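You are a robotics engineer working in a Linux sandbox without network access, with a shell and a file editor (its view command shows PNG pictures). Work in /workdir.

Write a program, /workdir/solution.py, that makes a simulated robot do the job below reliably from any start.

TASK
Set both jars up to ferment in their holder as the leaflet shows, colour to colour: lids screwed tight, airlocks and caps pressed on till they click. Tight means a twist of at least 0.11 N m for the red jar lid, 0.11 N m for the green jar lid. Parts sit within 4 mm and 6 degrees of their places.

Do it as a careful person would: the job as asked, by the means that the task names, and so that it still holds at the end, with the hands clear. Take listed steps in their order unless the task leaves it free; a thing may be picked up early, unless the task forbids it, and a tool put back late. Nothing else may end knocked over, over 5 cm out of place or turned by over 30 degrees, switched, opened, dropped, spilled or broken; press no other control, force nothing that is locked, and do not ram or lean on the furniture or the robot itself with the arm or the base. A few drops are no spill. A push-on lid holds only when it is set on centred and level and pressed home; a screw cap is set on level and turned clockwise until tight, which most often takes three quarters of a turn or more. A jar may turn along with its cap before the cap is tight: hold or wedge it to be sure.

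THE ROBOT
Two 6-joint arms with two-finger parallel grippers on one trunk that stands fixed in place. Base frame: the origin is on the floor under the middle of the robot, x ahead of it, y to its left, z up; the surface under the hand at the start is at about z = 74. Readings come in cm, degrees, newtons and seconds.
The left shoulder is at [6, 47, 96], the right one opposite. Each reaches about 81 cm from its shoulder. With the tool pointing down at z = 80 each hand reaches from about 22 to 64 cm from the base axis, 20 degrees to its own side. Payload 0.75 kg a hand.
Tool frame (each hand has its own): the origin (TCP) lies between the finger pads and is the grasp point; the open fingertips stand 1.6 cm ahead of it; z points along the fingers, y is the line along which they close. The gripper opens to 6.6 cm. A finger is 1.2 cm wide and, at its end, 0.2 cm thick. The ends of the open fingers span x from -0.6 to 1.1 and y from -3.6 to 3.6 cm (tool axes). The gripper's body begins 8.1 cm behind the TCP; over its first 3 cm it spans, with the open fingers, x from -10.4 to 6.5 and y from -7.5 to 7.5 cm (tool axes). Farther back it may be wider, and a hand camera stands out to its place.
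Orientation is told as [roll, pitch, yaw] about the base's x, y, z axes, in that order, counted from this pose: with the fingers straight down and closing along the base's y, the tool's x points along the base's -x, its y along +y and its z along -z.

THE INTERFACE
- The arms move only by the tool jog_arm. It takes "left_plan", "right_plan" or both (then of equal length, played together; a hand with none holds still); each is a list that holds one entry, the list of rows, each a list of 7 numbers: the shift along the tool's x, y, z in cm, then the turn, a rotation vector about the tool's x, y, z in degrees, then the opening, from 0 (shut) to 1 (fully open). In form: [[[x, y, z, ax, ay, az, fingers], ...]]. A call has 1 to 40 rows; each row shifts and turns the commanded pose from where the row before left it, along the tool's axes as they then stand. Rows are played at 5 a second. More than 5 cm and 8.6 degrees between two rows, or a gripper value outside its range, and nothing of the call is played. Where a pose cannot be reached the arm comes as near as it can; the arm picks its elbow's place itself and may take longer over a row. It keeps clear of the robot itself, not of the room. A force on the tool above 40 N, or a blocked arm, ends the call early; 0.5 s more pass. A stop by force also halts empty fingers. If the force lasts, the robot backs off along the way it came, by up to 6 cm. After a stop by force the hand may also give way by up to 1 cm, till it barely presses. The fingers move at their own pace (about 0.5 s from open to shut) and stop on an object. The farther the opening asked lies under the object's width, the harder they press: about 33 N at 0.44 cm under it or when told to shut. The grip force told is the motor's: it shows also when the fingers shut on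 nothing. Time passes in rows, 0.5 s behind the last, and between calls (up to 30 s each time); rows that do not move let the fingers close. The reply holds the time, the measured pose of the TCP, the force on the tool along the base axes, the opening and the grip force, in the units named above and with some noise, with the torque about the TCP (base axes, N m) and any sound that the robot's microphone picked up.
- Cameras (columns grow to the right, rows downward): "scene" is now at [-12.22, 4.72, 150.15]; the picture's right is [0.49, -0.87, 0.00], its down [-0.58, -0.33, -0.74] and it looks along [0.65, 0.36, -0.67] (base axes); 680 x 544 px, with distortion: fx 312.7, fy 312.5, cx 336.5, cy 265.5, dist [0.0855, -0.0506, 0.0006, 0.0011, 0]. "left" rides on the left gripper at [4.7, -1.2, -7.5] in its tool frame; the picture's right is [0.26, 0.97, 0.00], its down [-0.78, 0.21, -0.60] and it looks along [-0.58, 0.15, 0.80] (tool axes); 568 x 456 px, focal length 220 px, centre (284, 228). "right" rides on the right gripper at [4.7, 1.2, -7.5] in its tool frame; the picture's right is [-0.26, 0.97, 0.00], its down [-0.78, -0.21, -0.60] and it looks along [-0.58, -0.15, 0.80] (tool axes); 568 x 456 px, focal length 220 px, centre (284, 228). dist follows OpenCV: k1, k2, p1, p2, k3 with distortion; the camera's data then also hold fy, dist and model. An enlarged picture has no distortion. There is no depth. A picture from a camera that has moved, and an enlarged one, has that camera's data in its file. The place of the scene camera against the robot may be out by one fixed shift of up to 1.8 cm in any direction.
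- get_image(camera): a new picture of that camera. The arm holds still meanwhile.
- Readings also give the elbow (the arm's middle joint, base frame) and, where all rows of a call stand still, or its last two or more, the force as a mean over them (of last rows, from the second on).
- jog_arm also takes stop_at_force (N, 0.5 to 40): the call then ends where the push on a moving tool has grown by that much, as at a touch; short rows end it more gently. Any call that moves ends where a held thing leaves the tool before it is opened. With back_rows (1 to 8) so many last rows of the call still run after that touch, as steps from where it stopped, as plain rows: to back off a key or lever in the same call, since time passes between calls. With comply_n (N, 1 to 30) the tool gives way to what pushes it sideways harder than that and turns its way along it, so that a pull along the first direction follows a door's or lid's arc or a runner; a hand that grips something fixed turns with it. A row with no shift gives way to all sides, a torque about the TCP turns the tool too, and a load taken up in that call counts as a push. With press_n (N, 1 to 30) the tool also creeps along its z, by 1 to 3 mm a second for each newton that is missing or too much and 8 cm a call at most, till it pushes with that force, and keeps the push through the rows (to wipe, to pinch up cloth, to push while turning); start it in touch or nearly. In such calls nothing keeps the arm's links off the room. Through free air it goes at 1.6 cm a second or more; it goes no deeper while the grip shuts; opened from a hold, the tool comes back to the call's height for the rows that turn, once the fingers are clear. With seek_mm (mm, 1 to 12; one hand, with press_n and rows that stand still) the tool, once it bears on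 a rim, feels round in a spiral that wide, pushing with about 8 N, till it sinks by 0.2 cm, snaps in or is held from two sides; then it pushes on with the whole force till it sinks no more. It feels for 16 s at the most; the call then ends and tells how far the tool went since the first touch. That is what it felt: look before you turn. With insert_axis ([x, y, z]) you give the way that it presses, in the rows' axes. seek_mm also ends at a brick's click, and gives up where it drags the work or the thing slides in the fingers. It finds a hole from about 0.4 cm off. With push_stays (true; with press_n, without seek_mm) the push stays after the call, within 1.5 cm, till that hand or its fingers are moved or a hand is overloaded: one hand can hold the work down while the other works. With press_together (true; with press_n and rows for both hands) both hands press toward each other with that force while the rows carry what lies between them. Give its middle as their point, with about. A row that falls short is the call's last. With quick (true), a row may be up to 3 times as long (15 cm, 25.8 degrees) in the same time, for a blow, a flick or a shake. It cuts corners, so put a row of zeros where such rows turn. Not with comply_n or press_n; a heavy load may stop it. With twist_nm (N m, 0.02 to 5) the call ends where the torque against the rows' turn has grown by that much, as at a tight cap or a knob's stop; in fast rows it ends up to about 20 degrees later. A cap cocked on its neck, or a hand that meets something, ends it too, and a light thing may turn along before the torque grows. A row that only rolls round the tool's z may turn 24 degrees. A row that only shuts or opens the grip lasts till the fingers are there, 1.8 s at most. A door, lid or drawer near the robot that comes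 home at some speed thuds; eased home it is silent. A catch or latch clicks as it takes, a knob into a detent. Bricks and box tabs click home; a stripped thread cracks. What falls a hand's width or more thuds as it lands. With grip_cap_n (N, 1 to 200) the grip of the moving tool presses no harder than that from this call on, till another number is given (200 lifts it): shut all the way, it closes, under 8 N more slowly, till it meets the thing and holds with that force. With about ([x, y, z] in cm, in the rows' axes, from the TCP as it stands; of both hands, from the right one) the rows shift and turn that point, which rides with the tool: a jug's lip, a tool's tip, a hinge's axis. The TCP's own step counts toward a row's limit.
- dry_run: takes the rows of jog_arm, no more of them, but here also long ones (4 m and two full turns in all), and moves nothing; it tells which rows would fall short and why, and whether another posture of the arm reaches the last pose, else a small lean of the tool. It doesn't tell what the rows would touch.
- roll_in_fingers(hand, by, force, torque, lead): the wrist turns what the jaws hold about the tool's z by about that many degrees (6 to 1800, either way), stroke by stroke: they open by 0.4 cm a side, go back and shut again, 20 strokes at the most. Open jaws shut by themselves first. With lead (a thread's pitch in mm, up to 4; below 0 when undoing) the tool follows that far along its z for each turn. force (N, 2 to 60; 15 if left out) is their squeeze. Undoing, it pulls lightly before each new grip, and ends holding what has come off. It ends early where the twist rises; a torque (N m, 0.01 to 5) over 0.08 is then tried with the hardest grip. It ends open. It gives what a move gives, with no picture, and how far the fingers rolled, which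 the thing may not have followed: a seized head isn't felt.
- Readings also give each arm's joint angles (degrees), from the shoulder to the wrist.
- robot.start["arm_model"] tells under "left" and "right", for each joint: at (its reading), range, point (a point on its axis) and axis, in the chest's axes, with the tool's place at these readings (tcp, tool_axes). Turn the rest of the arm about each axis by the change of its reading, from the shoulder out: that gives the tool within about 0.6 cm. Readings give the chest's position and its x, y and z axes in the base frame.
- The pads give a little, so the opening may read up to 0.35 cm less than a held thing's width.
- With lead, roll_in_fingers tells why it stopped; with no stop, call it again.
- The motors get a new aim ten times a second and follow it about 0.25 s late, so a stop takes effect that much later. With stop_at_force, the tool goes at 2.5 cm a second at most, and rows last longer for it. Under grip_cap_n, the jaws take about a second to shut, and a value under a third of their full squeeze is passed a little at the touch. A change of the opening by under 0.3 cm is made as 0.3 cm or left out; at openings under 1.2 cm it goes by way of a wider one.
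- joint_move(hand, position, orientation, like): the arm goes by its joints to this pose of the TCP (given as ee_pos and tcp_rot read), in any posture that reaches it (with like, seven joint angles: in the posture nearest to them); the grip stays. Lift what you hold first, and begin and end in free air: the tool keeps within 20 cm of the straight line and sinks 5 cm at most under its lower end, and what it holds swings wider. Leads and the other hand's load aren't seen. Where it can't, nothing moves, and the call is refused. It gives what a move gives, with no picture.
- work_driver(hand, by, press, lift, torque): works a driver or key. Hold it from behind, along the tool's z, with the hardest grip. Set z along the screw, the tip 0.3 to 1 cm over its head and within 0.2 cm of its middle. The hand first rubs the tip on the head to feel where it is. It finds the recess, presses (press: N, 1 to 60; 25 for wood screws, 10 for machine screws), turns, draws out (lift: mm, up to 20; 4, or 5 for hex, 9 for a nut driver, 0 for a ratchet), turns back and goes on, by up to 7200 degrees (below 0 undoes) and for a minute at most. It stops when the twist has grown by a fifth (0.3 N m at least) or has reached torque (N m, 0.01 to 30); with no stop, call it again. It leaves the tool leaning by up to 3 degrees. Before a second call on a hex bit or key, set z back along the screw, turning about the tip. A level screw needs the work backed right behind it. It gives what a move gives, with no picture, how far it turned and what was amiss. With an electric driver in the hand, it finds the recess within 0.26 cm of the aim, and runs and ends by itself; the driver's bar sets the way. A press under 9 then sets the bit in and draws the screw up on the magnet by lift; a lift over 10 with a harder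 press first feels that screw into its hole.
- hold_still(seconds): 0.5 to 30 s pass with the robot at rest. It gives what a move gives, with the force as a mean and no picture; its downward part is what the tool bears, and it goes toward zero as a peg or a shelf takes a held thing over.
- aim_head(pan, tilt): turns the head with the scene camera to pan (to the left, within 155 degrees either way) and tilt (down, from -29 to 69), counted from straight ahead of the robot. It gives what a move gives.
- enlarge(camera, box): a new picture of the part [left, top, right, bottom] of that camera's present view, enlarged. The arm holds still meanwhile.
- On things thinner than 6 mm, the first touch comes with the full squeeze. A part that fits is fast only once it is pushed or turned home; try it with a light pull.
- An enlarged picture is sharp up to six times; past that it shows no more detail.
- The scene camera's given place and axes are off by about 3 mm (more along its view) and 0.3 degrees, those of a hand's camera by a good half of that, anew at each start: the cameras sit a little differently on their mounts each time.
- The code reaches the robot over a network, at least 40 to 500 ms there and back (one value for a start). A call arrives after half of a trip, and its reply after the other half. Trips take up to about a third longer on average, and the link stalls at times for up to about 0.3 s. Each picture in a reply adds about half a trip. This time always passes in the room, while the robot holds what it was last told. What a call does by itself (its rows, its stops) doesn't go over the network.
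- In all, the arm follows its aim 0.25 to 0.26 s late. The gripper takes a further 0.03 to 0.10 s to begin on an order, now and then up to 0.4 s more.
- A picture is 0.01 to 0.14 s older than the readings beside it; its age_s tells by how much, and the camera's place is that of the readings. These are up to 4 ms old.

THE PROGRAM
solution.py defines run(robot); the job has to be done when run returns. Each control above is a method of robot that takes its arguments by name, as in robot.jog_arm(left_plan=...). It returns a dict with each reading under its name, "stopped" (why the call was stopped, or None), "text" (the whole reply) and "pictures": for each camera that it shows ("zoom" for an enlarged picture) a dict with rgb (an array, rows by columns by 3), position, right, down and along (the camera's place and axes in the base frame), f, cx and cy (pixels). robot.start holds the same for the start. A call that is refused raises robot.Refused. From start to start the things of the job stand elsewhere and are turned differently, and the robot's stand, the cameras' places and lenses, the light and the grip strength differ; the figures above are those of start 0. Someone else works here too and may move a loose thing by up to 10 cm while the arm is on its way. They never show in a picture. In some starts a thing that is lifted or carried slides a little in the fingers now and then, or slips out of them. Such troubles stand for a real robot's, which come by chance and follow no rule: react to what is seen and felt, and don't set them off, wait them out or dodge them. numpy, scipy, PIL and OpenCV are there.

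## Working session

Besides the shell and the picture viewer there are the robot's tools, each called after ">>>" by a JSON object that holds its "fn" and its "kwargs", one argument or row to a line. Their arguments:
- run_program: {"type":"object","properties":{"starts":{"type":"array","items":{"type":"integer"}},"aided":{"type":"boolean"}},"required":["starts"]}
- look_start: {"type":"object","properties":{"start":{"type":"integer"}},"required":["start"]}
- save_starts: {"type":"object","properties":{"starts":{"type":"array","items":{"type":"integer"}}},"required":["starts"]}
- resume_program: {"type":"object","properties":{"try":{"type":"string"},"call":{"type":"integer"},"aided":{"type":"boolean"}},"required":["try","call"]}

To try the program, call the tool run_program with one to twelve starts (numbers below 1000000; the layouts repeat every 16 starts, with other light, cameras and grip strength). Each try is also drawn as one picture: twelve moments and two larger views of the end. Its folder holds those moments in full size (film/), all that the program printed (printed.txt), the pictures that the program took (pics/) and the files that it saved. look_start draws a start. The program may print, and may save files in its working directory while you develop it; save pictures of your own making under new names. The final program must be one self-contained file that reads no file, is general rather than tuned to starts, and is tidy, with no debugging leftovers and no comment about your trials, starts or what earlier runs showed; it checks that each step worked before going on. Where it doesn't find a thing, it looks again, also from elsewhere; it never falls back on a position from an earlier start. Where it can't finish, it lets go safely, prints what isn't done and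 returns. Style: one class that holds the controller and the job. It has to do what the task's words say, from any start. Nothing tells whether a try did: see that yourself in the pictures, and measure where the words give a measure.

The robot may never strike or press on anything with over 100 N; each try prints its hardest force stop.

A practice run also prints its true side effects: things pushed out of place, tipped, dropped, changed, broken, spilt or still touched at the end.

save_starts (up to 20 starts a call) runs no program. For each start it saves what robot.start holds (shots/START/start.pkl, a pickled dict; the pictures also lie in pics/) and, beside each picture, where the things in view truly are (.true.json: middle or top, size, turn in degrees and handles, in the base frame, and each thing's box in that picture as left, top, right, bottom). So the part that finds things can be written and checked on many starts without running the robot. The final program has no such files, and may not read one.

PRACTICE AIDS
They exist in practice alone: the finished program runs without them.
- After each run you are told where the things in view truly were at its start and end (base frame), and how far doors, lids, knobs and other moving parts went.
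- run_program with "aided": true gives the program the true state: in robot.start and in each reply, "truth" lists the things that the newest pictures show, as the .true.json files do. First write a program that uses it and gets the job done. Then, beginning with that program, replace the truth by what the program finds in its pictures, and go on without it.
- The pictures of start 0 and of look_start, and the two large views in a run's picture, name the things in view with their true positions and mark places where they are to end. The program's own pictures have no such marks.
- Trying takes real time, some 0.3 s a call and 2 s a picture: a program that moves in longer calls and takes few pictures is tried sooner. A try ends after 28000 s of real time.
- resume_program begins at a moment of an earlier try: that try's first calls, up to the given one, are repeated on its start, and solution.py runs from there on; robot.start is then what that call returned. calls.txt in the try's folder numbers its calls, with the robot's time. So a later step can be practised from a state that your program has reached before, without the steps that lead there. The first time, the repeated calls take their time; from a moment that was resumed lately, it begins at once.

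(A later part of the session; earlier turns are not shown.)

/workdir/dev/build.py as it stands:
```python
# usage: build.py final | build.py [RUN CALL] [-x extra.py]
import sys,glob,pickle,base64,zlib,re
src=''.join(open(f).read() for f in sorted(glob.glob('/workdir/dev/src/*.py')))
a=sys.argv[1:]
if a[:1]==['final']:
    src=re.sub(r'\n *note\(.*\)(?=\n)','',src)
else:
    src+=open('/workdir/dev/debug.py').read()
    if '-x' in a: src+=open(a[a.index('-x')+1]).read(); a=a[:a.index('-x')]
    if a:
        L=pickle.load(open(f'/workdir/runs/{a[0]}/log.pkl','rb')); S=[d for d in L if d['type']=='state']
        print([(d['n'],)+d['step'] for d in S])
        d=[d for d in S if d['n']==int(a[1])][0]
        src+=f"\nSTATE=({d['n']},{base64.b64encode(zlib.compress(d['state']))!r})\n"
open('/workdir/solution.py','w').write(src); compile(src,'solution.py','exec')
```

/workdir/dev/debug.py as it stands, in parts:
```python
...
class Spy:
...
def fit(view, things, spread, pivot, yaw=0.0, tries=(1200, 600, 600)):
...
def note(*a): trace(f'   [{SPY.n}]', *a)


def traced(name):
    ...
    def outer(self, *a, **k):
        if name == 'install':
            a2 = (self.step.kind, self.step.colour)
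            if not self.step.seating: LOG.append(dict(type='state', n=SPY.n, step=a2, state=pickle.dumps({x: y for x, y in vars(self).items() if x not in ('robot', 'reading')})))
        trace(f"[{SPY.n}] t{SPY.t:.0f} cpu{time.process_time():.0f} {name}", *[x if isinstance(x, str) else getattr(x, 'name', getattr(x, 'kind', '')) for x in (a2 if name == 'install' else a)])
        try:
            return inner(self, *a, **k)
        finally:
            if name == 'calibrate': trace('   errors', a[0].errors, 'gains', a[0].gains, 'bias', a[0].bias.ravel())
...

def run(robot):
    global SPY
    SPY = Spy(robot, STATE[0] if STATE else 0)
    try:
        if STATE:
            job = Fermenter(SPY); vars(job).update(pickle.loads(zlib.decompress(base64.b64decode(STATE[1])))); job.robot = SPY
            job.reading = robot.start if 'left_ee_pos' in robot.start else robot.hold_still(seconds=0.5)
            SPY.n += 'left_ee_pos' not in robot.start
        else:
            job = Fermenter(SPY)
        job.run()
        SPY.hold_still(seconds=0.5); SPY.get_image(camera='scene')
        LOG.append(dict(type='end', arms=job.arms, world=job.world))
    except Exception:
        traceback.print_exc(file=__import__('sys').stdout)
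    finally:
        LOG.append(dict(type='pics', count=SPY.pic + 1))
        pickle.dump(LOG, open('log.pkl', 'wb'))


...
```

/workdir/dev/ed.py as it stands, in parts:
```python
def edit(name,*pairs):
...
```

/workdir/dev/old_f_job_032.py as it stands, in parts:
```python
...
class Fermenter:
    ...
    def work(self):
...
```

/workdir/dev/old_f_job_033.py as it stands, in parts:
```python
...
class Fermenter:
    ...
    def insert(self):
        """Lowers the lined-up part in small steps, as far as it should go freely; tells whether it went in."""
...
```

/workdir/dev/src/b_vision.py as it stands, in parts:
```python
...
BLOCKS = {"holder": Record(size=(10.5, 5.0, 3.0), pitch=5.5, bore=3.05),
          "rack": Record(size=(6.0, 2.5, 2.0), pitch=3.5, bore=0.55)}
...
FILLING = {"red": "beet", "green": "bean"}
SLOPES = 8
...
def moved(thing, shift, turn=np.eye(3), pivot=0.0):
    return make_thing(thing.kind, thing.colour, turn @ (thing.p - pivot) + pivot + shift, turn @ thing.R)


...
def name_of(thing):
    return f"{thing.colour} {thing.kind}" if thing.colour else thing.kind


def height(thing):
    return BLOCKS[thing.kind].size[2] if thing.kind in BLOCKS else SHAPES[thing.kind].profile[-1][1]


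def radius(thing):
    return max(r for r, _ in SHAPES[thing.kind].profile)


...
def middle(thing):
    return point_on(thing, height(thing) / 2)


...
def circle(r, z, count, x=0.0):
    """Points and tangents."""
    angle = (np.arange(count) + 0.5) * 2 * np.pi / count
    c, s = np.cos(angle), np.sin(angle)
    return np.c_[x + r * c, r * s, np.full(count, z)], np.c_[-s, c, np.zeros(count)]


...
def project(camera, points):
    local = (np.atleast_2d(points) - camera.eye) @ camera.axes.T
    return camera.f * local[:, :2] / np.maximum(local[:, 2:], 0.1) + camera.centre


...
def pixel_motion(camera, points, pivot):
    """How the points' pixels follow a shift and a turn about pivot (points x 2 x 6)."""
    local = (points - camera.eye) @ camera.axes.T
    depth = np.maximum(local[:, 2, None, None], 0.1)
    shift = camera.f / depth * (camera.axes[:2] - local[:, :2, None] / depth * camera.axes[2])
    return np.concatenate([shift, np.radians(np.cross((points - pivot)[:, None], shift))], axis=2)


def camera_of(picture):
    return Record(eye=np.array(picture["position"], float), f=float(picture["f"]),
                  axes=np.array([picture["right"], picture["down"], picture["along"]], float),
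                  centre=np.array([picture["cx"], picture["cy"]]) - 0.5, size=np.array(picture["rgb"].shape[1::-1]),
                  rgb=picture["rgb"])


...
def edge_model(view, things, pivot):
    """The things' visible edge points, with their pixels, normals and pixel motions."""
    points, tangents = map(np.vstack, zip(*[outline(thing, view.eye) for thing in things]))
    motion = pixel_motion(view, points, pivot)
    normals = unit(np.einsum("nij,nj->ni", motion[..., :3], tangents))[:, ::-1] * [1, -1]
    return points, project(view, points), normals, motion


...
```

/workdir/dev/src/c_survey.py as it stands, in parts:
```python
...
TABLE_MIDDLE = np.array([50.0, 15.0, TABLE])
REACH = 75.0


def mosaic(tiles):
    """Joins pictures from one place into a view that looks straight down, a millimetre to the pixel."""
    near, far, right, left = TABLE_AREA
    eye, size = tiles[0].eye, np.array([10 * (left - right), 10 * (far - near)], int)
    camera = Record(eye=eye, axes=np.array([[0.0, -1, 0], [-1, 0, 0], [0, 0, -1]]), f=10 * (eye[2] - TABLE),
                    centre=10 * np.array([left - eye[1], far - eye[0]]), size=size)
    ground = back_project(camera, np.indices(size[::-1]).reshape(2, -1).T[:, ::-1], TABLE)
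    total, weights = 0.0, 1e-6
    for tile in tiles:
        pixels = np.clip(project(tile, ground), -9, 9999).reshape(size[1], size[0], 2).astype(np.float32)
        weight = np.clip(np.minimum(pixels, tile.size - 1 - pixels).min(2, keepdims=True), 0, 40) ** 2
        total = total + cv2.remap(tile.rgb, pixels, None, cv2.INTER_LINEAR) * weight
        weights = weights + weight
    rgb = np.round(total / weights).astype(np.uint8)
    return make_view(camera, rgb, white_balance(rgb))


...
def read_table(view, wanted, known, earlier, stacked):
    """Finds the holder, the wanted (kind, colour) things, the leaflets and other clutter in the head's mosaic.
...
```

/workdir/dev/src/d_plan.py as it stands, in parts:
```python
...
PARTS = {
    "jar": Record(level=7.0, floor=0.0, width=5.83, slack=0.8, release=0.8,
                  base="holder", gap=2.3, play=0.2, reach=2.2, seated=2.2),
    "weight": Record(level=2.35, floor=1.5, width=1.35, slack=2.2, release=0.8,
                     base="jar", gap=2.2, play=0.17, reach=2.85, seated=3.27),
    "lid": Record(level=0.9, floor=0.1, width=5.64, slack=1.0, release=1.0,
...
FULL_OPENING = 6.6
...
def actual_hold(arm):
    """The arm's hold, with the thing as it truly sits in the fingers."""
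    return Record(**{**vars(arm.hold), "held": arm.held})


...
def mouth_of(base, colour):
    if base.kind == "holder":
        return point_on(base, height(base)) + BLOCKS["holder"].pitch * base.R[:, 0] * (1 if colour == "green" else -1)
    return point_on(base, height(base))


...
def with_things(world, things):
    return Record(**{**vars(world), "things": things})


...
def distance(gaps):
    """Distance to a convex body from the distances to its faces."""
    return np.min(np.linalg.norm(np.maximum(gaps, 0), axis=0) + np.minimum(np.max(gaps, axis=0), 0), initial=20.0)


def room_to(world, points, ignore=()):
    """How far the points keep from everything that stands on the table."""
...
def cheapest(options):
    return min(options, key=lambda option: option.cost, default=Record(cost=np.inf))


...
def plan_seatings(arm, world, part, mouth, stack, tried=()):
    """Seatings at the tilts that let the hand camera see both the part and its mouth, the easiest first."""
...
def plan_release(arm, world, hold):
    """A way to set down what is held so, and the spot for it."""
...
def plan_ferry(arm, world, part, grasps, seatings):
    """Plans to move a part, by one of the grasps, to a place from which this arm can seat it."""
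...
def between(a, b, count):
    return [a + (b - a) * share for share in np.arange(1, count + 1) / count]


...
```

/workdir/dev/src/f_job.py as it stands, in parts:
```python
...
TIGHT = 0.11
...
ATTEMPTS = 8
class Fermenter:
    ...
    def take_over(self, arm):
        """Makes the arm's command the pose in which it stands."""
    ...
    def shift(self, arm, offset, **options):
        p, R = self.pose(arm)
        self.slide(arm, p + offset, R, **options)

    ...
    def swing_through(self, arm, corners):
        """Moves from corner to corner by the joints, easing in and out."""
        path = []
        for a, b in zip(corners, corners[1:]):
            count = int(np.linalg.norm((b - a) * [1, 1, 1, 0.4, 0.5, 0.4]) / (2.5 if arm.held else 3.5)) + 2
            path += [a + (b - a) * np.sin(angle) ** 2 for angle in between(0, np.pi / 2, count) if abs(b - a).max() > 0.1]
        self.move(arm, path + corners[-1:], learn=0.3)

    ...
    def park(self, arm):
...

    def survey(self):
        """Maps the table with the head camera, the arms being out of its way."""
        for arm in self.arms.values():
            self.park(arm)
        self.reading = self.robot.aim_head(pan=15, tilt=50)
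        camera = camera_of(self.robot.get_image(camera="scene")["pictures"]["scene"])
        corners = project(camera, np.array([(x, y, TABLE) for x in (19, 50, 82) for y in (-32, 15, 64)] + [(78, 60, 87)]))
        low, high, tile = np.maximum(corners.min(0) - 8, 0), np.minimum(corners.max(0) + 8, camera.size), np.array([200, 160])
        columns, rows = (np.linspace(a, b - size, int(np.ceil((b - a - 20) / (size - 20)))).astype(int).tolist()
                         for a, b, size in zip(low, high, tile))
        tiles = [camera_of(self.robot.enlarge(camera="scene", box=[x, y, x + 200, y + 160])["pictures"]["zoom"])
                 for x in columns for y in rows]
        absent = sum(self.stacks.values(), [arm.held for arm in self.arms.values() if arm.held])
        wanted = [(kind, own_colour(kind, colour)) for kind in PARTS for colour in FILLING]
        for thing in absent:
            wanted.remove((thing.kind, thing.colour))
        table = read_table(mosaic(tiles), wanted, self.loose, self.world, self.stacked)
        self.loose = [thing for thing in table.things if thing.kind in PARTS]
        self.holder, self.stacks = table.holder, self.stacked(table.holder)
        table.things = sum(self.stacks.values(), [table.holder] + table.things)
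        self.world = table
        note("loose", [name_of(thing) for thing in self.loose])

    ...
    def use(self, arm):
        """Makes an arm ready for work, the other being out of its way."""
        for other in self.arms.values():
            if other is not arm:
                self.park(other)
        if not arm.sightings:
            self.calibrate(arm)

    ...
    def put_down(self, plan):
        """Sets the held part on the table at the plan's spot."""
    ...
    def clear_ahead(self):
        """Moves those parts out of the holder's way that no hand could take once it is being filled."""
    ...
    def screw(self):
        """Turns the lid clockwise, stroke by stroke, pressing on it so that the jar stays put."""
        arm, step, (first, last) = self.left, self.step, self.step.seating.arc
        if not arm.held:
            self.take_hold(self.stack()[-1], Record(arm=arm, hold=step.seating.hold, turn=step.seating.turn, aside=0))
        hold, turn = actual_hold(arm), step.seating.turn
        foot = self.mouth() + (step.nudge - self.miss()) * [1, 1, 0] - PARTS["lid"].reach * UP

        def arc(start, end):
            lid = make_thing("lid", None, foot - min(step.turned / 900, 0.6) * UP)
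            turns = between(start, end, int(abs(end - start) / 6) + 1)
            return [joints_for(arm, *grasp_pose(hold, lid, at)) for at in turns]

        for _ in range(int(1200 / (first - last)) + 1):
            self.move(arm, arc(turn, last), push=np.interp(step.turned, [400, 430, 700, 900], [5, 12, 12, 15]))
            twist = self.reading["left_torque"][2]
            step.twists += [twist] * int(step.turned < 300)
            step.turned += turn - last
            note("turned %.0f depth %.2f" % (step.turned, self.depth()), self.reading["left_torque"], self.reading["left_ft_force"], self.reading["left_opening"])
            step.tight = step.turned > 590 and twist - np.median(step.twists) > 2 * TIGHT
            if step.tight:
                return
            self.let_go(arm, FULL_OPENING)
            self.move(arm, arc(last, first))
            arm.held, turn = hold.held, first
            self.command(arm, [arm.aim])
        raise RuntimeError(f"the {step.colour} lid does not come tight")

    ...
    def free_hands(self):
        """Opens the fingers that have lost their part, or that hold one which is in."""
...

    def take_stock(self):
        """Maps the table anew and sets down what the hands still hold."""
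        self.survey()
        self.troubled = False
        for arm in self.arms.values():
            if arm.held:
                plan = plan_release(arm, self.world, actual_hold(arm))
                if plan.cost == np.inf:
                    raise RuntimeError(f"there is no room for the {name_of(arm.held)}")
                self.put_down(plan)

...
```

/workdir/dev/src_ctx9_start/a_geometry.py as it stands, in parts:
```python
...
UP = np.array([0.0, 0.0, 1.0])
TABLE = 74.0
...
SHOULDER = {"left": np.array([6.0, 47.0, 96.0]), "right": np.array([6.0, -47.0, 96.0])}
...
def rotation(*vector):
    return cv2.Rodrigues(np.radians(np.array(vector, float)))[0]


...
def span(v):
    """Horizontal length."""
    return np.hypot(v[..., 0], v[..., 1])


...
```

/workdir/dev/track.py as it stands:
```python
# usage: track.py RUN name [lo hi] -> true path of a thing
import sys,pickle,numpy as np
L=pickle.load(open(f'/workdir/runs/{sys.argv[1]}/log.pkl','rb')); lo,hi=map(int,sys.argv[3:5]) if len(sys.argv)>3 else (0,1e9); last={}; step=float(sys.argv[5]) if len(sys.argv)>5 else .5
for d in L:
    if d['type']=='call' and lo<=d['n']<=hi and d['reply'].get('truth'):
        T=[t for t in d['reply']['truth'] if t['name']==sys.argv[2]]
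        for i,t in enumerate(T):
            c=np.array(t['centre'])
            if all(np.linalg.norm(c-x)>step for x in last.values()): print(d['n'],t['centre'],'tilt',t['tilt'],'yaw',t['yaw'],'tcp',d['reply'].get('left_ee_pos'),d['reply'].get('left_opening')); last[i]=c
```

View /workdir/runs/043_start62/film.png

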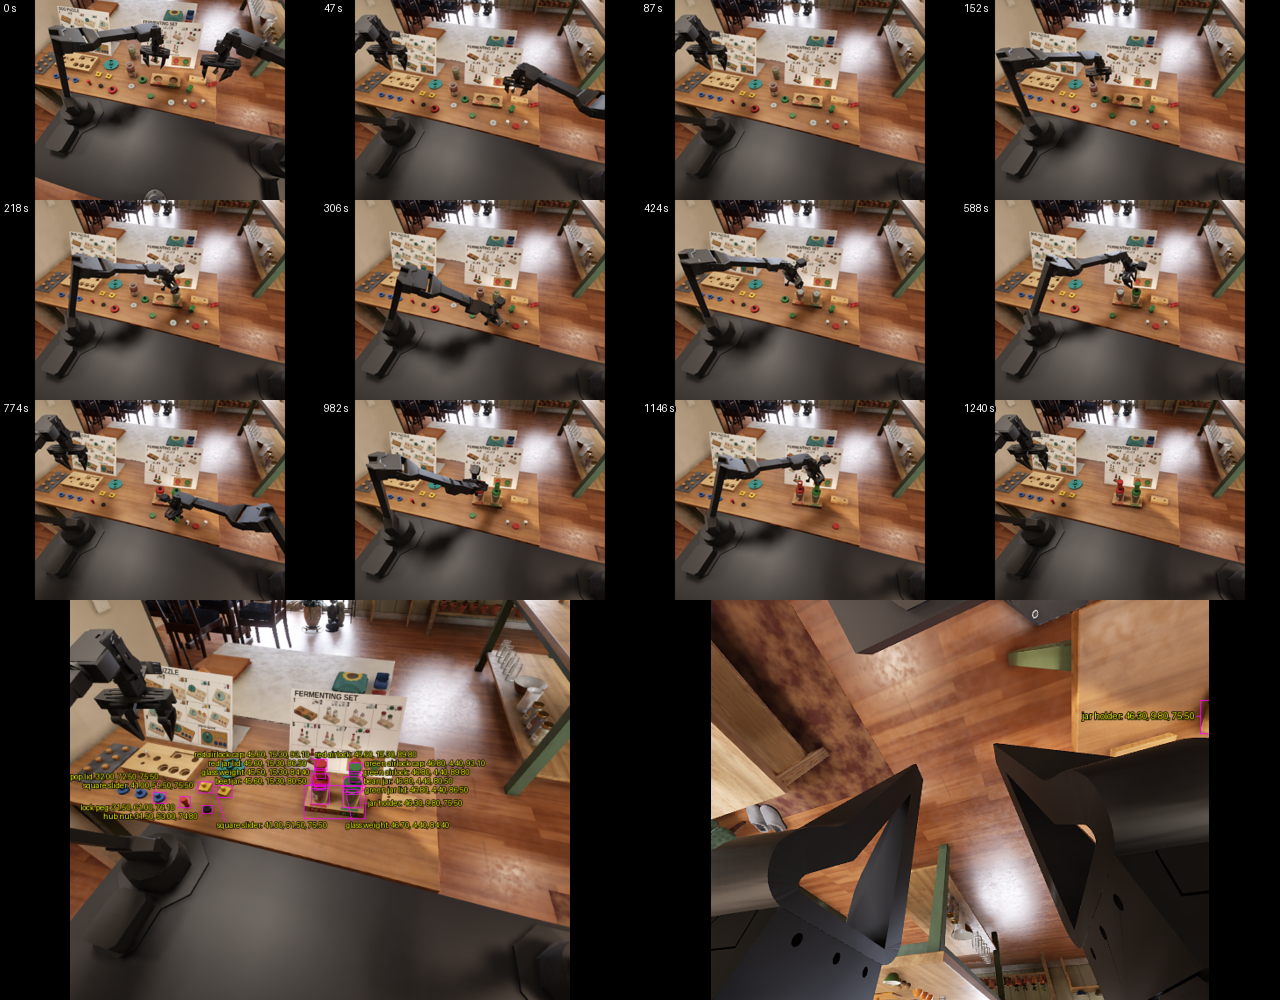

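```bash
cd /workdir/dev; grep "turned\|install lid" ../runs/043_start58/trace.txt | cut -c1-150;  grep "turned\|install lid" ../runs/043_start62/trace.txt | cut -c1-150; grep -h -B3 -A3 "\] slid" ../runs/043_*/trace.txt | cut -c1-140
```

```text
[240] t446 cpu30 install lid green
   [271] turned 50 depth 0.80 [0.03, 0.18, 0.06] [-5.4, 2.9, 6.3] 5.66
   [276] turned 150 depth 0.97 [-0.16, 0.06, 0.06] [-4.6, 2.1, 5.4] 5.69
   [281] turned 250 depth 0.96 [-0.11, 0.21, 0.11] [-4.8, 3.3, 5.9] 5.78
   [286] turned 350 depth 1.14 [0.07, 0.35, 0.07] [-6.2, 3.0, 6.0] 5.66
   [291] turned 450 depth 1.27 [-0.08, 0.12, 0.07] [-5.5, 2.7, 6.6] 5.69
   [296] turned 550 depth 1.51 [-0.1, -0.1, 0.3] [-6.0, -1.7, 13.6] 5.78
   [301] turned 650 depth 1.55 [-0.1, -0.07, 0.34] [-5.7, -2.1, 13.3] 5.71
[308] t588 cpu33 install lid red
   [344] turned 50 depth 0.80 [0.06, 0.29, 0.09] [-5.7, 2.0, 8.6] 5.78
   [349] turned 150 depth 0.83 [0.0, 0.23, 0.09] [-4.5, 1.9, 6.8] 5.74
   [354] turned 250 depth 0.98 [-0.2, 0.36, 0.07] [-5.9, 1.7, 6.6] 5.64
   [359] turned 350 depth 1.17 [-0.17, 0.12, 0.11] [-5.2, 0.9, 4.1] 5.78
   [364] turned 450 depth 1.34 [-0.04, 0.14, 0.07] [-5.3, 1.5, 5.9] 5.71
   [369] turned 550 depth 1.48 [-0.1, 0.22, 0.29] [-4.7, -2.6, 14.1] 5.59
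   [374] turned 650 depth 1.73 [-0.11, -0.2, 0.28] [-3.6, -0.7, 12.5] 5.64
   [379] turned 750 depth 1.76 [-0.17, -0.12, 0.3] [-3.0, -2.7, 12.1] 5.62
   [384] turned 850 depth 1.72 [-0.21, -0.01, 0.19] [-5.7, -1.0, 14.2] 5.62
   [389] turned 950 depth 1.78 [-0.16, -0.17, 0.28] [-5.2, -1.6, 14.0] 5.62
   [394] turned 1050 depth 1.81 [-0.16, -0.15, 0.32] [-3.3, -3.6, 14.3] 5.62
[235] t422 cpu30 install lid green
   [265] turned 50 depth 0.78 [0.0, 0.16, 0.07] [-7.2, 3.0, 4.6] 5.71
   [270] turned 150 depth 0.68 [-0.2, 0.25, 0.07] [-7.1, 1.7, 6.1] 5.63
   [275] turned 250 depth 0.92 [-0.17, 0.04, 0.09] [-6.2, 1.6, 4.7] 5.78
   [280] turned 350 depth 1.00 [0.03, 0.34, 0.06] [-7.0, 3.0, 6.2] 5.78
   [285] turned 450 depth 1.01 [-0.02, 0.54, 0.05] [-8.0, 3.8, 7.1] 5.63
   [290] turned 550 depth 1.44 [-0.18, -0.09, 0.35] [-5.7, -2.5, 12.6] 5.65
   [295] turned 650 depth 1.49 [-0.2, -0.06, 0.24] [-6.3, 0.5, 13.4] 5.61
   [300] turned 750 depth 1.41 [-0.17, -0.05, 0.29] [-6.8, 0.2, 14.1] 5.63
   [305] turned 850 depth 1.50 [-0.14, -0.1, 0.38] [-5.6, -2.6, 13.7] 5.61
[312] t586 cpu33 install lid red
   [345] turned 50 depth 0.80 [-0.15, 0.16, 0.05] [-4.7, -0.1, 6.2] 5.63
   [350] turned 150 depth 0.97 [0.07, 0.01, 0.06] [-5.2, 0.2, 5.8] 5.78
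   [355] turned 250 depth 1.02 [-0.11, 0.23, 0.03] [-5.2, 0.1, 6.8] 5.75
   [360] turned 350 depth 1.19 [-0.17, 0.26, 0.06] [-4.6, 0.3, 6.7] 5.63
   [365] turned 450 depth 1.29 [-0.09, 0.02, 0.07] [-5.6, 0.3, 5.2] 5.75
   [370] turned 550 depth 1.36 [-0.11, 0.07, 0.37] [-3.7, -2.6, 12.3] 5.78
   [375] turned 650 depth 1.36 [-0.1, 0.32, 0.28] [-4.3, -3.2, 15.9] 5.63
[545] t1111 cpu55 line_up
   [549] fit floatx1 q0.68 shift [ 0.02  0.06 -0.04] turn [ 0.2 -0.3 -0. ]
   [549] fit floatx1 q0.77 shift [-0.08  0.1   0.02] turn [-0.1 -1.2 -0. ]
   [549] slid
   [549] fit airlockx1 q0.73 shift [ 0.24 -0.01 -0.11] turn [-0.   0.3  0. ]
   [549] miss [ 0.23  0.18 -1.41] radial 0.12 across 0.27 lean 1.2 steer 0.23 in -0.05 0.34
   [550]   creep [ 0.14  0.01 -0.98] behind 0.00 [-3.0, 1.8, -0.8]
--
[497] t908 cpu55 line_up
   [501] fit floatx1 q0.67 shift [-0.17  0.13 -0.24] turn [ 1.1 -0.1  0. ]
   [501] fit floatx1 q0.83 shift [-0.05 -0.02 -0.3 ] turn [4.1 2.1 0. ]
   [501] slid
   [501] fit airlockx1 q0.68 shift [-0.1   0.06 -0.01] turn [-0.   0.2  0. ]
   [501] miss [ 0.23 -0.19 -1.26] radial 0.30 across 0.04 lean 5.0 steer 0.43 in -0.13 0.42
   [505] fit floatx1 q0.81 shift [-0. -0.  0.] turn [ 0.  -0.1 -0. ]
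--
[493] t946 cpu55 line_up
   [497] fit floatx1 q0.72 shift [-0.1   0.08 -0.09] turn [-0.4 -0.3  0. ]
   [497] fit floatx1 q0.80 shift [-0.17  0.14 -0.03] turn [-0.9 -0.8  0. ]
   [497] slid
   [497] fit airlockx1 q0.74 shift [-0.12 -0.    0.02] turn [ 0.   0.1 -0. ]
   [497] miss [ 0.19  0.03 -1.45] radial 0.12 across 0.15 lean 1.0 steer 0.22 in -0.08 0.37
   [498]   creep [ 0.14 -0.05 -1.21] behind 0.02 [1.1, -0.6, 2.0]
```

```bash
cd /workdir/dev; cp -r src src_ctx10; cat lint.py; awk 'length>120 && !/^ *note\(/ {print FILENAME":"FNR": "$0}' src/*.py
```

```text
# usage: lint.py [file] -> undefined globals, unused top-level names/methods, long lines
import ast,sys,builtins,re,symtable
f=sys.argv[1] if len(sys.argv)>1 else '/workdir/solution.py'; s=open(f).read(); T=symtable.symtable(s,f,'exec')
top={x.get_name() for x in T.get_symbols() if x.is_assigned() or x.is_imported() or x.is_namespace()}
def walk(t):
    for x in t.get_symbols():
        if x.is_global() and x.is_referenced() and x.get_name() not in top and not hasattr(builtins,x.get_name()) and x.get_name()!='SPY': print('undefined',x.get_name(),'in',t.get_name())
    for c in t.get_children(): walk(c)
walk(T); A=ast.parse(s); M={n.name for c in A.body if isinstance(c,ast.ClassDef) and c.name=='Fermenter' for n in c.body if isinstance(n,ast.FunctionDef)}
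for n in top|M:
    if len(re.findall(r'\b'+n+r'\b',s))<2: print('unused',n)
attrs=set(re.findall(r'self\.(\w+)\(',s))-M
print('unknown methods',attrs,'| lines',s.count('\n'),'| long',sum(len(l)>120 for l in s.split('\n')))
src/b_vision.py:191:     cues = [strength * np.clip(4 * np.cos(slope - np.float32(2 * np.pi * k / SLOPES)) - 2.6, 0, 1) for k in range(SLOPES)]
src/b_vision.py:322:         points, pixels, normals, motion = edge_model(view, [moved(t, shift, turn, pivot) for t in things], pivot + shift)
src/c_survey.py:58:         flow = (shifts @ pixel_motion(view, points, centre)[..., :3].reshape(-1, 3).T).reshape(len(shifts), len(points), 2)
src/d_plan.py:64:     return Record(eye=p + R @ (arm.lens.eye + arm.errors[9:12]), axes=arm.lens.axes @ (R @ rotation(*arm.errors[12:])).T,
src/d_plan.py:147:             sides = (abs(local[:, :2]) - BLOCKS[thing.kind].size[:2]).T if thing.kind in BLOCKS else [span(local) - radius(thing)]
src/d_plan.py:155:         near = world.clutter[(world.clutter > low.min(0) - [3, 3, 99]).all(1) & (world.clutter < low.max(0) + [3, 3, 99]).all(1)]
src/d_plan.py:335:                     best = cheapest([best, Record(cost=onward + grasp.cost + release.cost, grasp=grasp, release=release, spot=spot)])
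src/e_calib.py:66:     return np.vstack([circle(radius(thing) + margin, z, 12)[0] for z in (-margin, height(thing) + margin)]) @ thing.R.T + thing.p
src/f_job.py:19:                                   lens=None, gains=None, errors=np.zeros(15), sightings=[], bias=np.zeros((2, 6)), balks=[],
src/f_job.py:117:             path += [a + (b - a) * np.sin(angle) ** 2 for angle in between(0, np.pi / 2, count) if abs(b - a).max() > 0.1]
src/f_job.py:148:         corners = project(camera, np.array([(x, y, TABLE) for x in (19, 50, 82) for y in (-32, 15, 64)] + [(78, 60, 87)]))
src/f_job.py:149:         low, high, tile = np.maximum(corners.min(0) - 8, 0), np.minimum(corners.max(0) + 8, camera.size), np.array([200, 160])
src/f_job.py:203:             result = fit(view, near, doubt * np.array([1.5, 1.5, 1.5, 4, 4, 4]), view.eye, tries=[int(9000 * doubt)] * 2)
src/f_job.py:375:             way = max(ways, key=lambda way: min(room_to(self.world, part.p + UP + np.outer([0.5, 1], way)), radius(part) + 1))
src/f_job.py:421:                 seatings = plan_seatings(self.left, later, part, stacks[0][-1].p + PARTS[part.kind].seated * UP, stacks[0] + [self.holder])
src/f_job.py:422:                 plan = plan_ferry(self.left, with_things(self.world, sum(stacks, self.world.things)), part, grasps, seatings)
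src/f_job.py:686:                     self.step = Record(kind=kind, colour=colour, seating=None, nudge=0.0, slant=0.0, tried=[], attempts=0)
```

```bash
cd /workdir/dev; python3 - <<'E'
import sys; sys.path.insert(0,'/workdir/dev')
from ed import edit
edit('b_vision','''    cues = [strength * np.clip(4 * np.cos(slope - np.float32(2 * np.pi * k / SLOPES)) - 2.6, 0, 1) for k in range(SLOPES)]
''','''    cues = [strength * np.clip(4 * np.cos(slope - np.float32(2 * np.pi * k / SLOPES)) - 2.6, 0, 1)
            for k in range(SLOPES)]
''','''        points, pixels, normals, motion = edge_model(view, [moved(t, shift, turn, pivot) for t in things], pivot + shift)
''','''        guessed = [moved(t, shift, turn, pivot) for t in things]
        points, pixels, normals, motion = edge_model(view, guessed, pivot + shift)
''')
edit('c_survey','''        flow = (shifts @ pixel_motion(view, points, centre)[..., :3].reshape(-1, 3).T).reshape(len(shifts), len(points), 2)
''','''        motion = pixel_motion(view, points, centre)[..., :3].reshape(-1, 3)
        flow = (shifts @ motion.T).reshape(len(shifts), len(points), 2)
''')
edit('d_plan','''    return Record(eye=p + R @ (arm.lens.eye + arm.errors[9:12]), axes=arm.lens.axes @ (R @ rotation(*arm.errors[12:])).T,
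                  f=arm.lens.f, centre=arm.lens.centre, size=arm.lens.size)
''','''    return Record(eye=p + R @ (arm.lens.eye + arm.errors[9:12]), f=arm.lens.f, centre=arm.lens.centre,
                  axes=arm.lens.axes @ (R @ rotation(*arm.errors[12:])).T, size=arm.lens.size)
''','''            local, half = (points - middle(thing)) @ thing.R, height(thing) / 2
            sides = (abs(local[:, :2]) - BLOCKS[thing.kind].size[:2]).T if thing.kind in BLOCKS else [span(local) - radius(thing)]
            rooms.append(distance([*sides, abs(local[:, 2]) - half]))
''','''            local = (points - middle(thing)) @ thing.R
            if thing.kind in BLOCKS:
                sides = (abs(local[:, :2]) - BLOCKS[thing.kind].size[:2]).T
            else:
                sides = [span(local) - radius(thing)]
            rooms.append(distance([*sides, abs(local[:, 2]) - height(thing) / 2]))
''','''        near = world.clutter[(world.clutter > low.min(0) - [3, 3, 99]).all(1) & (world.clutter < low.max(0) + [3, 3, 99]).all(1)]
        offsets = low[:, None] - near
''','''        near = ((world.clutter > low.min(0) - 3) & (world.clutter < low.max(0) + 3))[:, :2].all(1)
        offsets = low[:, None] - world.clutter[near]
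''','''                    best = cheapest([best, Record(cost=onward + grasp.cost + release.cost, grasp=grasp, release=release, spot=spot)])
''','''                    cost = onward + grasp.cost + release.cost
                    best = cheapest([best, Record(cost=cost, grasp=grasp, release=release, spot=spot)])
''')
edit('e_calib','''    return np.vstack([circle(radius(thing) + margin, z, 12)[0] for z in (-margin, height(thing) + margin)]) @ thing.R.T + thing.p
''','''    """Points that enclose a thing with this margin."""
    rings = [circle(radius(thing) + margin, z, 12)[0] for z in (-margin, height(thing) + margin)]
    return np.vstack(rings) @ thing.R.T + thing.p
''')
edit('f_job',('''        self.robot, self.reading = robot, robot.start''','''        self.left = self.arms["left"]'''),'''        self.robot, self.reading = robot, robot.start
        self.troubles = RuntimeError, ValueError, cv2.error, robot.Refused
        self.arms = {name: Record(name=name, aim=None, command=None, side=1, bias=np.zeros((2, 6)), balks=[],
                                  opening=FULL_OPENING, held=None, hold=None,
                                  lens=None, gains=None, errors=np.zeros(15), sightings=[]) for name in SHOULDER}
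''')
E
sed -n 14,26p src/f_job.py; cat ed.py
```

```text
    """Drives the arms through the leaflet's steps; a step that goes wrong raises RuntimeError and is tried anew."""

    def __init__(self, robot):
        self.robot, self.reading = robot, robot.start
        self.troubles = RuntimeError, ValueError, cv2.error, robot.Refused
        self.arms = {name: Record(name=name, aim=None, command=None, side=1, bias=np.zeros((2, 6)), balks=[],
                                  opening=FULL_OPENING, held=None, hold=None,
                                  lens=None, gains=None, errors=np.zeros(15), sightings=[]) for name in SHOULDER}
        self.left = self.arms["left"]
        self.world, self.holder, self.loose, self.stacks = None, None, [], {colour: [] for colour in FILLING}
        self.step, self.done, self.clicked, self.troubled = None, [], False, True

    # ---- moving
def edit(name,*pairs):
    path=name if '/' in name else f'/workdir/dev/src/{name}.py'; s=open(path).read()
    for a,b in zip(pairs[::2],pairs[1::2]):
        if isinstance(a,tuple):
            i=s.index(a[0]); j=s.index(a[1],i); s=s[:i]+b+s[j:]
        else:
            assert s.count(a)==1,(s.count(a),a); s=s.replace(a,b)
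    open(path,'w').write(s)
```

```bash
cd /workdir/dev; python3 - <<'E'
import sys; sys.path.insert(0,'/workdir/dev')
from ed import edit
edit('f_job','''            count = int(np.linalg.norm((b - a) * [1, 1, 1, 0.4, 0.5, 0.4]) / (2.5 if arm.held else 3.5)) + 2
            path += [a + (b - a) * np.sin(angle) ** 2 for angle in between(0, np.pi / 2, count) if abs(b - a).max() > 0.1]
''','''            if abs(b - a).max() > 0.1:
                count = int(np.linalg.norm((b - a) * [1, 1, 1, 0.4, 0.5, 0.4]) / (2.5 if arm.held else 3.5)) + 2
                path += [a + (b - a) * np.sin(angle) ** 2 for angle in between(0, np.pi / 2, count)]
''',('''    def survey(self):''','''        absent = sum('''),'''    def table_picture(self):
        """The mosaic of the table from the head camera, the arms being out of its way."""
        for arm in self.arms.values():
            self.park(arm)
        self.reading = self.robot.aim_head(pan=15, tilt=50)
        camera = camera_of(self.robot.get_image(camera="scene")["pictures"]["scene"])
        replies = [self.robot.enlarge(camera="scene", box=box) for box in tile_boxes(camera)]
        return mosaic([camera_of(reply["pictures"]["zoom"]) for reply in replies])

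    def survey(self):
        """Maps the table: the holder with what is in it, the loose parts, and what else is in the way."""
''','''read_table(mosaic(tiles), wanted''','''read_table(self.table_picture(), wanted''',
'''            result = fit(view, near, doubt * np.array([1.5, 1.5, 1.5, 4, 4, 4]), view.eye, tries=[int(9000 * doubt)] * 2)
''','''            spread = doubt * np.array([1.5, 1.5, 1.5, 4, 4, 4])
            result = fit(view, near, spread, view.eye, tries=[int(9000 * doubt)] * 2)
''','''            way = max(ways, key=lambda way: min(room_to(self.world, part.p + UP + np.outer([0.5, 1], way)), radius(part) + 1))
            self.shift(arm, way, step=0.4)
''','''            rooms = [room_to(self.world, part.p + UP + np.outer([0.5, 1], way)) for way in ways]
            self.shift(arm, ways[np.minimum(rooms, radius(part) + 1).argmax()], step=0.4)
''','''                seatings = plan_seatings(self.left, later, part, stacks[0][-1].p + PARTS[part.kind].seated * UP, stacks[0] + [self.holder])
                plan = plan_ferry(self.left, with_things(self.world, sum(stacks, self.world.things)), part, grasps, seatings)
''','''                mouth = stacks[0][-1].p + PARTS[part.kind].seated * UP
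                seatings = plan_seatings(self.left, later, part, mouth, stacks[0] + [self.holder])
                crowded = with_things(self.world, sum(stacks, self.world.things))
                plan = plan_ferry(self.left, crowded, part, grasps, seatings)
''','''            step.tight = step.turned > 590 and twist - np.median(step.twists) > 2 * TIGHT
''','''            margin = np.interp(step.turned, [650, 950], [2.0, 1.3])
            step.tight = step.turned > 590 and twist - np.median(step.twists) > margin * TIGHT
''',('''    def take_stock(self):''','''def run(robot):'''),'''    def empty_hands(self):
        """Sets down on the table what the hands still hold."""
        for arm in self.arms.values():
            if arm.held:
                plan = plan_release(arm, self.world, actual_hold(arm))
                if plan.cost == np.inf:
                    raise RuntimeError(f"there is no room for the {name_of(arm.held)}")
                self.put_down(plan)

    def prepare(self):
        with suppress(RuntimeError):
            self.use(self.arms["right"])
        self.use(self.left)
        self.clear_ahead()

    def stand_clear(self):
        self.empty_hands()
        for arm in self.arms.values():
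            self.park(arm)

    def persist(self, action):
        """Tries an action, with a new map and empty hands after each trouble; tells whether it got done."""
        for _ in range(ATTEMPTS):
            try:
                if self.troubled:
                    self.survey()
                    self.troubled = False
                    self.empty_hands()
                action()
                return True
            except self.troubles as trouble:
                print("Trouble:", trouble)
                note("TROUBLE", trouble, "" if type(trouble) is RuntimeError else traceback.format_exc())
                self.troubled = True
                with suppress(*self.troubles):
                    self.free_hands()
        return False

    def accomplish(self, kind, colour):
        """Does one step of the leaflet for one jar; tells whether it got done."""
        self.step = Record(kind=kind, colour=colour, seating=None, nudge=0.0, slant=0.0, tried=[], attempts=0)
        return self.persist(self.install)

    def run(self):
        for arm in self.arms.values():
            self.take_over(arm)
        if self.persist(self.prepare):
            colours = sorted(FILLING, key=lambda colour: -span(mouth_of(self.holder, colour) - SHOULDER["left"]))
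            for kind in PARTS:
                colours = [colour for colour in colours if self.accomplish(kind, colour)]
        if not self.persist(self.stand_clear):
            with suppress(*self.troubles):
                self.stand_clear()
        undone = [f"{kind} ({colour})" for kind in PARTS for colour in FILLING if (kind, colour) not in self.done]
        print("Not done: " + ", ".join(undone) if undone else "Both jars are set up.")


''')
edit('c_survey','''def mosaic(tiles):''','''def tile_boxes(camera):
    """Overlapping boxes of the head camera's picture that together show the place of work."""
    corners = np.array([(x, y, TABLE) for x in (19, 50, 82) for y in (-32, 15, 64)] + [(78, 60, 87)])
    pixels = project(camera, corners)
    low, high = np.maximum(pixels.min(0) - 8, 0), np.minimum(pixels.max(0) + 8, camera.size)
    columns, rows = (np.linspace(a, b - size, int(np.ceil((b - a - 20) / (size - 20)))).astype(int).tolist()
                     for a, b, size in zip(low, high, TILE))
    return [[x, y, x + TILE[0], y + TILE[1]] for x in columns for y in rows]


def mosaic(tiles):''','''REACH = 75.0
''','''TILE = (200, 160)
REACH = 75.0
''')
edit('/workdir/dev/debug.py',"if x not in ('robot', 'reading')","if x not in ('robot', 'reading', 'troubles')",'''            SPY.n += 'left_ee_pos' not in robot.start
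''','''            SPY.n += 'left_ee_pos' not in robot.start
            inner = job.accomplish; job.accomplish = lambda k, c: (k, c) in job.done or inner(k, c); job.prepare = lambda: None
            first = set(job.arms); over = job.take_over; job.take_over = lambda arm: first.remove(arm.name) if arm.name in first else over(arm)
            real = vars(job).copy()
''',"for x, y in vars(self).items() if x not in ('robot', 'reading', 'troubles')","for x, y in vars(self).items() if x not in ('robot', 'reading', 'troubles') and not callable(y)")
E
python3 build.py final; python3 lint.py;  python3 build.py -x x5.py; sed -i "s/^ODD = .*/ODD = {'cap': [180]}/" x5.py; python3 build.py -x x5.py
```

```text
unused __init__
unknown methods set() | lines 1849 | long 0
```

>>> {"fn": "run_program", "kwargs": {
  "starts": [64,65,69],
  "aided": true
}}

```text
start 64: the program ran to its end; ended at 1425 s after 780 calls; force stops 0; side effects: none; picture: runs/044_start64/film.png
truly, at the start (base frame, cm): jar holder middle [44.5, 27.3, 75.5], turned -4.0 degrees; beet jar middle [51.8, 39.1, 79.7], turned -13.0 degrees; glass weight middle [32.9, 43.2, 75.4], turned 143.0 degrees; airlock float middle [38.7, 13.2, 75.6], turned 77.0 degrees; bean jar middle [56.4, 54.3, 79.7], turned 40.0 degrees; glass weight middle [40.5, 46.8, 75.4], turned 112.0 degrees; airlock float middle [49.3, 4.3, 75.6], turned -167.0 degrees; red jar lid middle [51.3, 11.2, 75.4], turned -27.0 degrees; red airlock middle [42.4, -5.7, 75.6], turned -78.0 degrees; red airlock cap middle [28.0, 31.7, 74.6], turned 139.0 degrees; green jar lid middle [46.5, 55.3, 75.4], turned 165.0 degrees; green airlock middle [26.2, 18.7, 75.6], turned 67.0 degrees; green airlock cap middle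 [30.4, 5.5, 74.6], turned 119.0 degrees; drying block middle [40.1, 2.3, 75.0], turned -71.0 degrees; square slider middle [41.0, 66.5, 75.5], turned -96.0 degrees; hub nut middle [31.5, 68.0, 74.8], turned 0.0 degrees
truly, at the end (base frame, cm): jar holder middle [44.2, 27.4, 75.5], turned -3.0 degrees; beet jar middle [38.6, 27.7, 80.5], turned -147.0 degrees; glass weight middle [38.6, 27.7, 84.4], turned -74.0 degrees; airlock float middle [38.6, 27.7, 90.8], turned 50.0 degrees; bean jar middle [49.6, 27.2, 80.5], turned -159.0 degrees; glass weight middle [49.6, 27.2, 84.4], turned -94.0 degrees; airlock float middle [49.4, 27.2, 90.8], turned -147.0 degrees; red jar lid middle [38.6, 27.7, 86.5], turned 54.0 degrees; red airlock middle [38.6, 27.7, 89.8], turned -164.0 degrees; red airlock cap middle [38.6, 27.7, 93.1], turned 112.0 degrees; green jar lid middle [49.6, 27.2, 86.5], turned 141.0 degrees; green airlock middle [49.6, 27.2, 89.8], turned 129.0 degrees; green airlock cap middle [49.6, 27.2, 93.1], turned -38.0 degrees; hub nut middle [31.5, 68.0, 74.8], turned 0.0 degrees; square slider middle [41.0, 66.5, 75.5], turned -96.0 degrees; lock peg middle [31.5, 76.0, 76.1], turned -90.0 degrees
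Trouble: the green jar does not sit in the fingers as it should
Trouble: TEST overturned cap
Trouble: TEST overturned cap
Trouble: the red cap is not where it was
Both jars are set up.

start 65: the program ran to its end; ended at 1234 s after 696 calls; force stops 0; side effects: none; picture: runs/044_start65/film.png
truly, at the start (base frame, cm): jar holder middle [55.6, 6.2, 75.5], turned 3.0 degrees; beet jar middle [60.5, 46.4, 79.7], turned -37.0 degrees; glass weight middle [64.1, 33.9, 75.4], turned 110.0 degrees; airlock float middle [53.7, 15.5, 75.6], turned 106.0 degrees; bean jar middle [43.4, 38.8, 79.7], turned 8.0 degrees; glass weight middle [45.1, 16.3, 75.4], turned 154.0 degrees; airlock float middle [40.1, -16.4, 75.6], turned -61.0 degrees; red jar lid middle [45.2, 27.7, 75.4], turned 169.0 degrees; red airlock middle [34.2, 14.7, 75.6], turned 159.0 degrees; red airlock cap middle [56.0, -16.4, 74.6], turned -140.0 degrees; green jar lid middle [62.1, 22.2, 75.4], turned -3.0 degrees; green airlock middle [56.8, -4.6, 75.6], turned -96.0 degrees; green airlock cap middle [47.5, -6.9, 74.6], turned -36.0 degrees; drying block middle [63.0, -7.5, 75.0], turned -90.0 degrees
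truly, at the end (base frame, cm): jar holder middle [55.5, 6.3, 75.5], turned 3.0 degrees; beet jar middle [50.0, 6.1, 80.5], turned 178.0 degrees; glass weight middle [61.0, 6.5, 84.4], turned 69.0 degrees; airlock float middle [60.9, 6.7, 90.8], turned 158.0 degrees; bean jar middle [60.9, 6.6, 80.5], turned 21.0 degrees; glass weight middle [50.0, 6.0, 84.4], turned 76.0 degrees; airlock float middle [49.9, 6.2, 90.8], turned -53.0 degrees; red jar lid middle [50.0, 6.1, 86.5], turned -88.0 degrees; red airlock middle [50.0, 6.1, 89.8], turned 113.0 degrees; red airlock cap middle [50.0, 6.1, 93.1], turned -96.0 degrees; green jar lid middle [60.9, 6.6, 86.5], turned 131.0 degrees; green airlock middle [60.9, 6.6, 89.8], turned 129.0 degrees; green airlock cap middle [60.9, 6.6, 93.1], turned -33.0 degrees; hub nut middle [41.5, 58.0, 74.8], turned 0.0 degrees; lock peg middle [41.5, 66.0, 76.1], turned -90.0 degrees; square slider middle [51.0, 56.5, 75.5], turned -96.0 degrees
Trouble: the red cap is not where it was
Both jars are set up.

start 69: the program ran to its end; ended at 1834 s after 817 calls; force stops 0; side effects: none; picture: runs/044_start69/film.png
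truly, at the start (base frame, cm): jar holder middle [35.3, 17.0, 75.5], turned -7.0 degrees; beet jar middle [53.3, 27.2, 79.7], turned 179.0 degrees; glass weight middle [52.4, 13.9, 75.4], turned 3.0 degrees; airlock float middle [51.8, 8.3, 75.6], turned -146.0 degrees; bean jar middle [53.1, 45.5, 79.7], turned -140.0 degrees; glass weight middle [42.8, 29.2, 75.4], turned 43.0 degrees; airlock float middle [56.6, 2.4, 75.6], turned -66.0 degrees; red jar lid middle [33.6, 30.7, 75.4], turned 143.0 degrees; red airlock middle [40.8, -12.2, 75.6], turned -74.0 degrees; red airlock cap middle [33.3, 0.0, 74.6], turned -44.0 degrees; green jar lid middle [33.6, 45.6, 75.4], turned 73.0 degrees; green airlock middle [57.5, -6.5, 75.6], turned -102.0 degrees; green airlock cap middle [34.6, -12.2, 74.6], turned -85.0 degrees; drying block middle [53.0, -7.5, 75.0], turned -90.0 degrees; square slider middle [41.0, 56.5, 75.5], turned -96.0 degrees
truly, at the end (base frame, cm): jar holder middle [35.3, 17.1, 75.5], turned -7.0 degrees; beet jar middle [29.8, 17.9, 80.5], turned 10.0 degrees; glass weight middle [40.6, 16.5, 84.4], turned -40.0 degrees; bean jar middle [40.7, 16.5, 80.5], turned 57.0 degrees; glass weight middle [29.7, 18.0, 84.4], turned -66.0 degrees; red jar lid middle [29.8, 17.9, 86.5], turned -96.0 degrees; red airlock middle [29.8, 17.9, 89.8], turned 99.0 degrees; red airlock cap middle [29.8, 17.9, 93.1], turned 26.0 degrees; green jar lid middle [40.7, 16.5, 86.5], turned -154.0 degrees; green airlock middle [40.7, 16.5, 89.8], turned 94.0 degrees; green airlock cap middle [40.7, 16.5, 93.1], turned 134.0 degrees; hub nut middle [31.5, 58.0, 74.8], turned 0.0 degrees; lock peg middle [31.5, 66.0, 76.1], turned -90.0 degrees; square slider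 middle [41.0, 56.5, 75.5], turned -96.0 degrees; square slider middle [41.0, 64.5, 75.5], turned -86.0 degrees; pop lid middle [32.0, 77.5, 75.5], turned 0.0 degrees
Trouble: the green jar is not where it was
Trouble: TEST overturned cap
Trouble: the green cap had fallen over
Trouble: the green cap is not where it was
Trouble: TEST overturned cap
Both jars are set up.
```

```bash
cd /workdir/dev; grep -B7 "TROUBLE the green jar does" ../runs/044_start64/trace.txt | cut -c1-170; grep -B6 -A6 "TROUBLE the red cap is not" ../runs/044_start6[45]/trace.txt | cut -c1-190;  grep -B6 -A6 "TROUBLE the green jar is not" ../runs/044_start69/trace.txt | cut -c1-170; python3 track.py 044_start64 "bean jar" 0 120 1
```

```text
   [86]   creep [-0.09  0.04 -2.9 ] behind 0.25 [-2.5, -0.5, 25.3]
   [87]   creep [-0.18  0.11 -2.88] behind 0.48 [-0.2, -1.0, 27.4]
   [88]   creep [-0.19  0.08 -2.68] behind 0.54 [-0.7, -1.1, 27.4]
   [89]   creep [-0.17 -0.   -2.48] behind 0.59 [-2.2, 0.0, 27.0]
   [90]   creep [-0.11 -0.1  -2.34] behind 0.70 [2.2, -0.6, 29.2]
   [92] fit jarx1 q0.45 shift [ 0.01 -0.06 -0.05] turn [-0.   0.9  0. ]
   [92] fit jarx1 q0.42 shift [ 0.07 -0.03 -0.12] turn [-0.4  2.4  0. ]
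   [92] TROUBLE the green jar does not sit in the fingers as it should 
../runs/044_start64/trace.txt-[707] t1278 cpu113 pick cap 
../runs/044_start64/trace.txt-   [711] fit capx1 q0.63 shift [ 0.03  0.07 -0.27] turn [ 0. -0.  0.]
../runs/044_start64/trace.txt-   [713] grasp error [ 0.05  0.01 -0.02] force [-4.8, -0.4, 2.1]
../runs/044_start64/trace.txt-   [714] width 3.91
../runs/044_start64/trace.txt-[715] t1322 cpu114 put_down 
../runs/044_start64/trace.txt-   [723] fit capx1 q0.00 shift [0. 0. 0.] turn [0. 0. 0.]
../runs/044_start64/trace.txt:   [723] TROUBLE the red cap is not where it was 
../runs/044_start64/trace.txt-[723] t1339 cpu114 free_hands
../runs/044_start64/trace.txt-[723] t1339 cpu114 survey
../runs/044_start64/trace.txt-   [732] cap red q0.97 [48.66 41.42 74.64] 0 0
../runs/044_start64/trace.txt-   [732] loose ['red cap']
../runs/044_start64/trace.txt-[732] t1349 cpu116 install cap red
../runs/044_start64/trace.txt-[732] t1349 cpu116 inspect cap
--
../runs/044_start65/trace.txt-   [622] width 3.85
../runs/044_start65/trace.txt-[623] t1092 cpu52 put_down 
../runs/044_start65/trace.txt-   [630] fit capx1 q0.88 shift [-0.16  0.08  0.05] turn [ 0. -0.  0.]
../runs/044_start65/trace.txt-   [630] tilt 25 cost 0.3
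../runs/044_start65/trace.txt-[630] t1106 cpu53 pick cap 
../runs/044_start65/trace.txt-   [635] fit capx1 q0.03 shift [ 0.17  0.11 -0.01] turn [-0.  0.  0.]
../runs/044_start65/trace.txt:   [635] TROUBLE the red cap is not where it was 
../runs/044_start65/trace.txt-[635] t1124 cpu53 free_hands
../runs/044_start65/trace.txt-[635] t1124 cpu53 survey
../runs/044_start65/trace.txt-   [644] cap red q0.96 [38.5  -5.29 74.64] 0 0
../runs/044_start65/trace.txt-   [644] loose ['red cap']
../runs/044_start65/trace.txt-[644] t1133 cpu56 install cap red
../runs/044_start65/trace.txt-[644] t1133 cpu56 inspect cap
   [63] red cap later costs 0.0
   [63] float later costs 0.5
[63] t177 cpu16 install jar green
   [63] tilt 25 cost 0.4
[63] t177 cpu17 pick jar 
   [67] fit jarx1 q0.11 shift [ 0.77 -0.19  0.05] turn [ 0.  0. -0.]
   [67] TROUBLE the green jar is not where it was 
[67] t190 cpu18 free_hands
[67] t190 cpu18 survey
   [76] jar red q0.65 [53.71 27.12 79.73] 0 1
   [76] jar green q0.82 [58.79 50.13 79.73] 0 0
   [76] loose ['red lid', 'green lid', 'red airlock', 'green airlock', 'weight', 'weight', 'red cap', 'green cap', 'float', 'float', 'red jar', 'green jar']
[76] t198 cpu22 install jar green
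1 [56.4, 54.3, 79.7] tilt 0 yaw 40.0 tcp [36.81, 44.66, 102.52] 6.59
70 [56.8, 54.2, 80.8] tilt 0 yaw 39.0 tcp [57.18, 54.37, 85.45] 5.59
71 [49.9, 27.0, 83.6] tilt 2 yaw 11.0 tcp [50.14, 26.8, 88.7] 5.59
72 [50.6, 26.0, 83.7] tilt 3 yaw 11.0 tcp [50.81, 25.86, 88.8] 5.59
73 [50.4, 26.3, 82.7] tilt 1 yaw 11.0 tcp [50.75, 26.16, 87.82] 5.59
93 [35.4, 49.2, 104.3] tilt 6 yaw 25.0 tcp [35.24, 49.34, 109.63] 5.56
94 [27.6, 51.7, 104.5] tilt 2 yaw 28.0 tcp [28.09, 51.84, 109.78] 5.56
103 [42.7, 18.2, 82.5] tilt 7 yaw -64.0 tcp [42.79, 18.23, 87.69] 5.56
104 [42.1, 17.9, 79.9] tilt 3 yaw -65.0 tcp [42.3, 17.75, 85.01] 5.56
```

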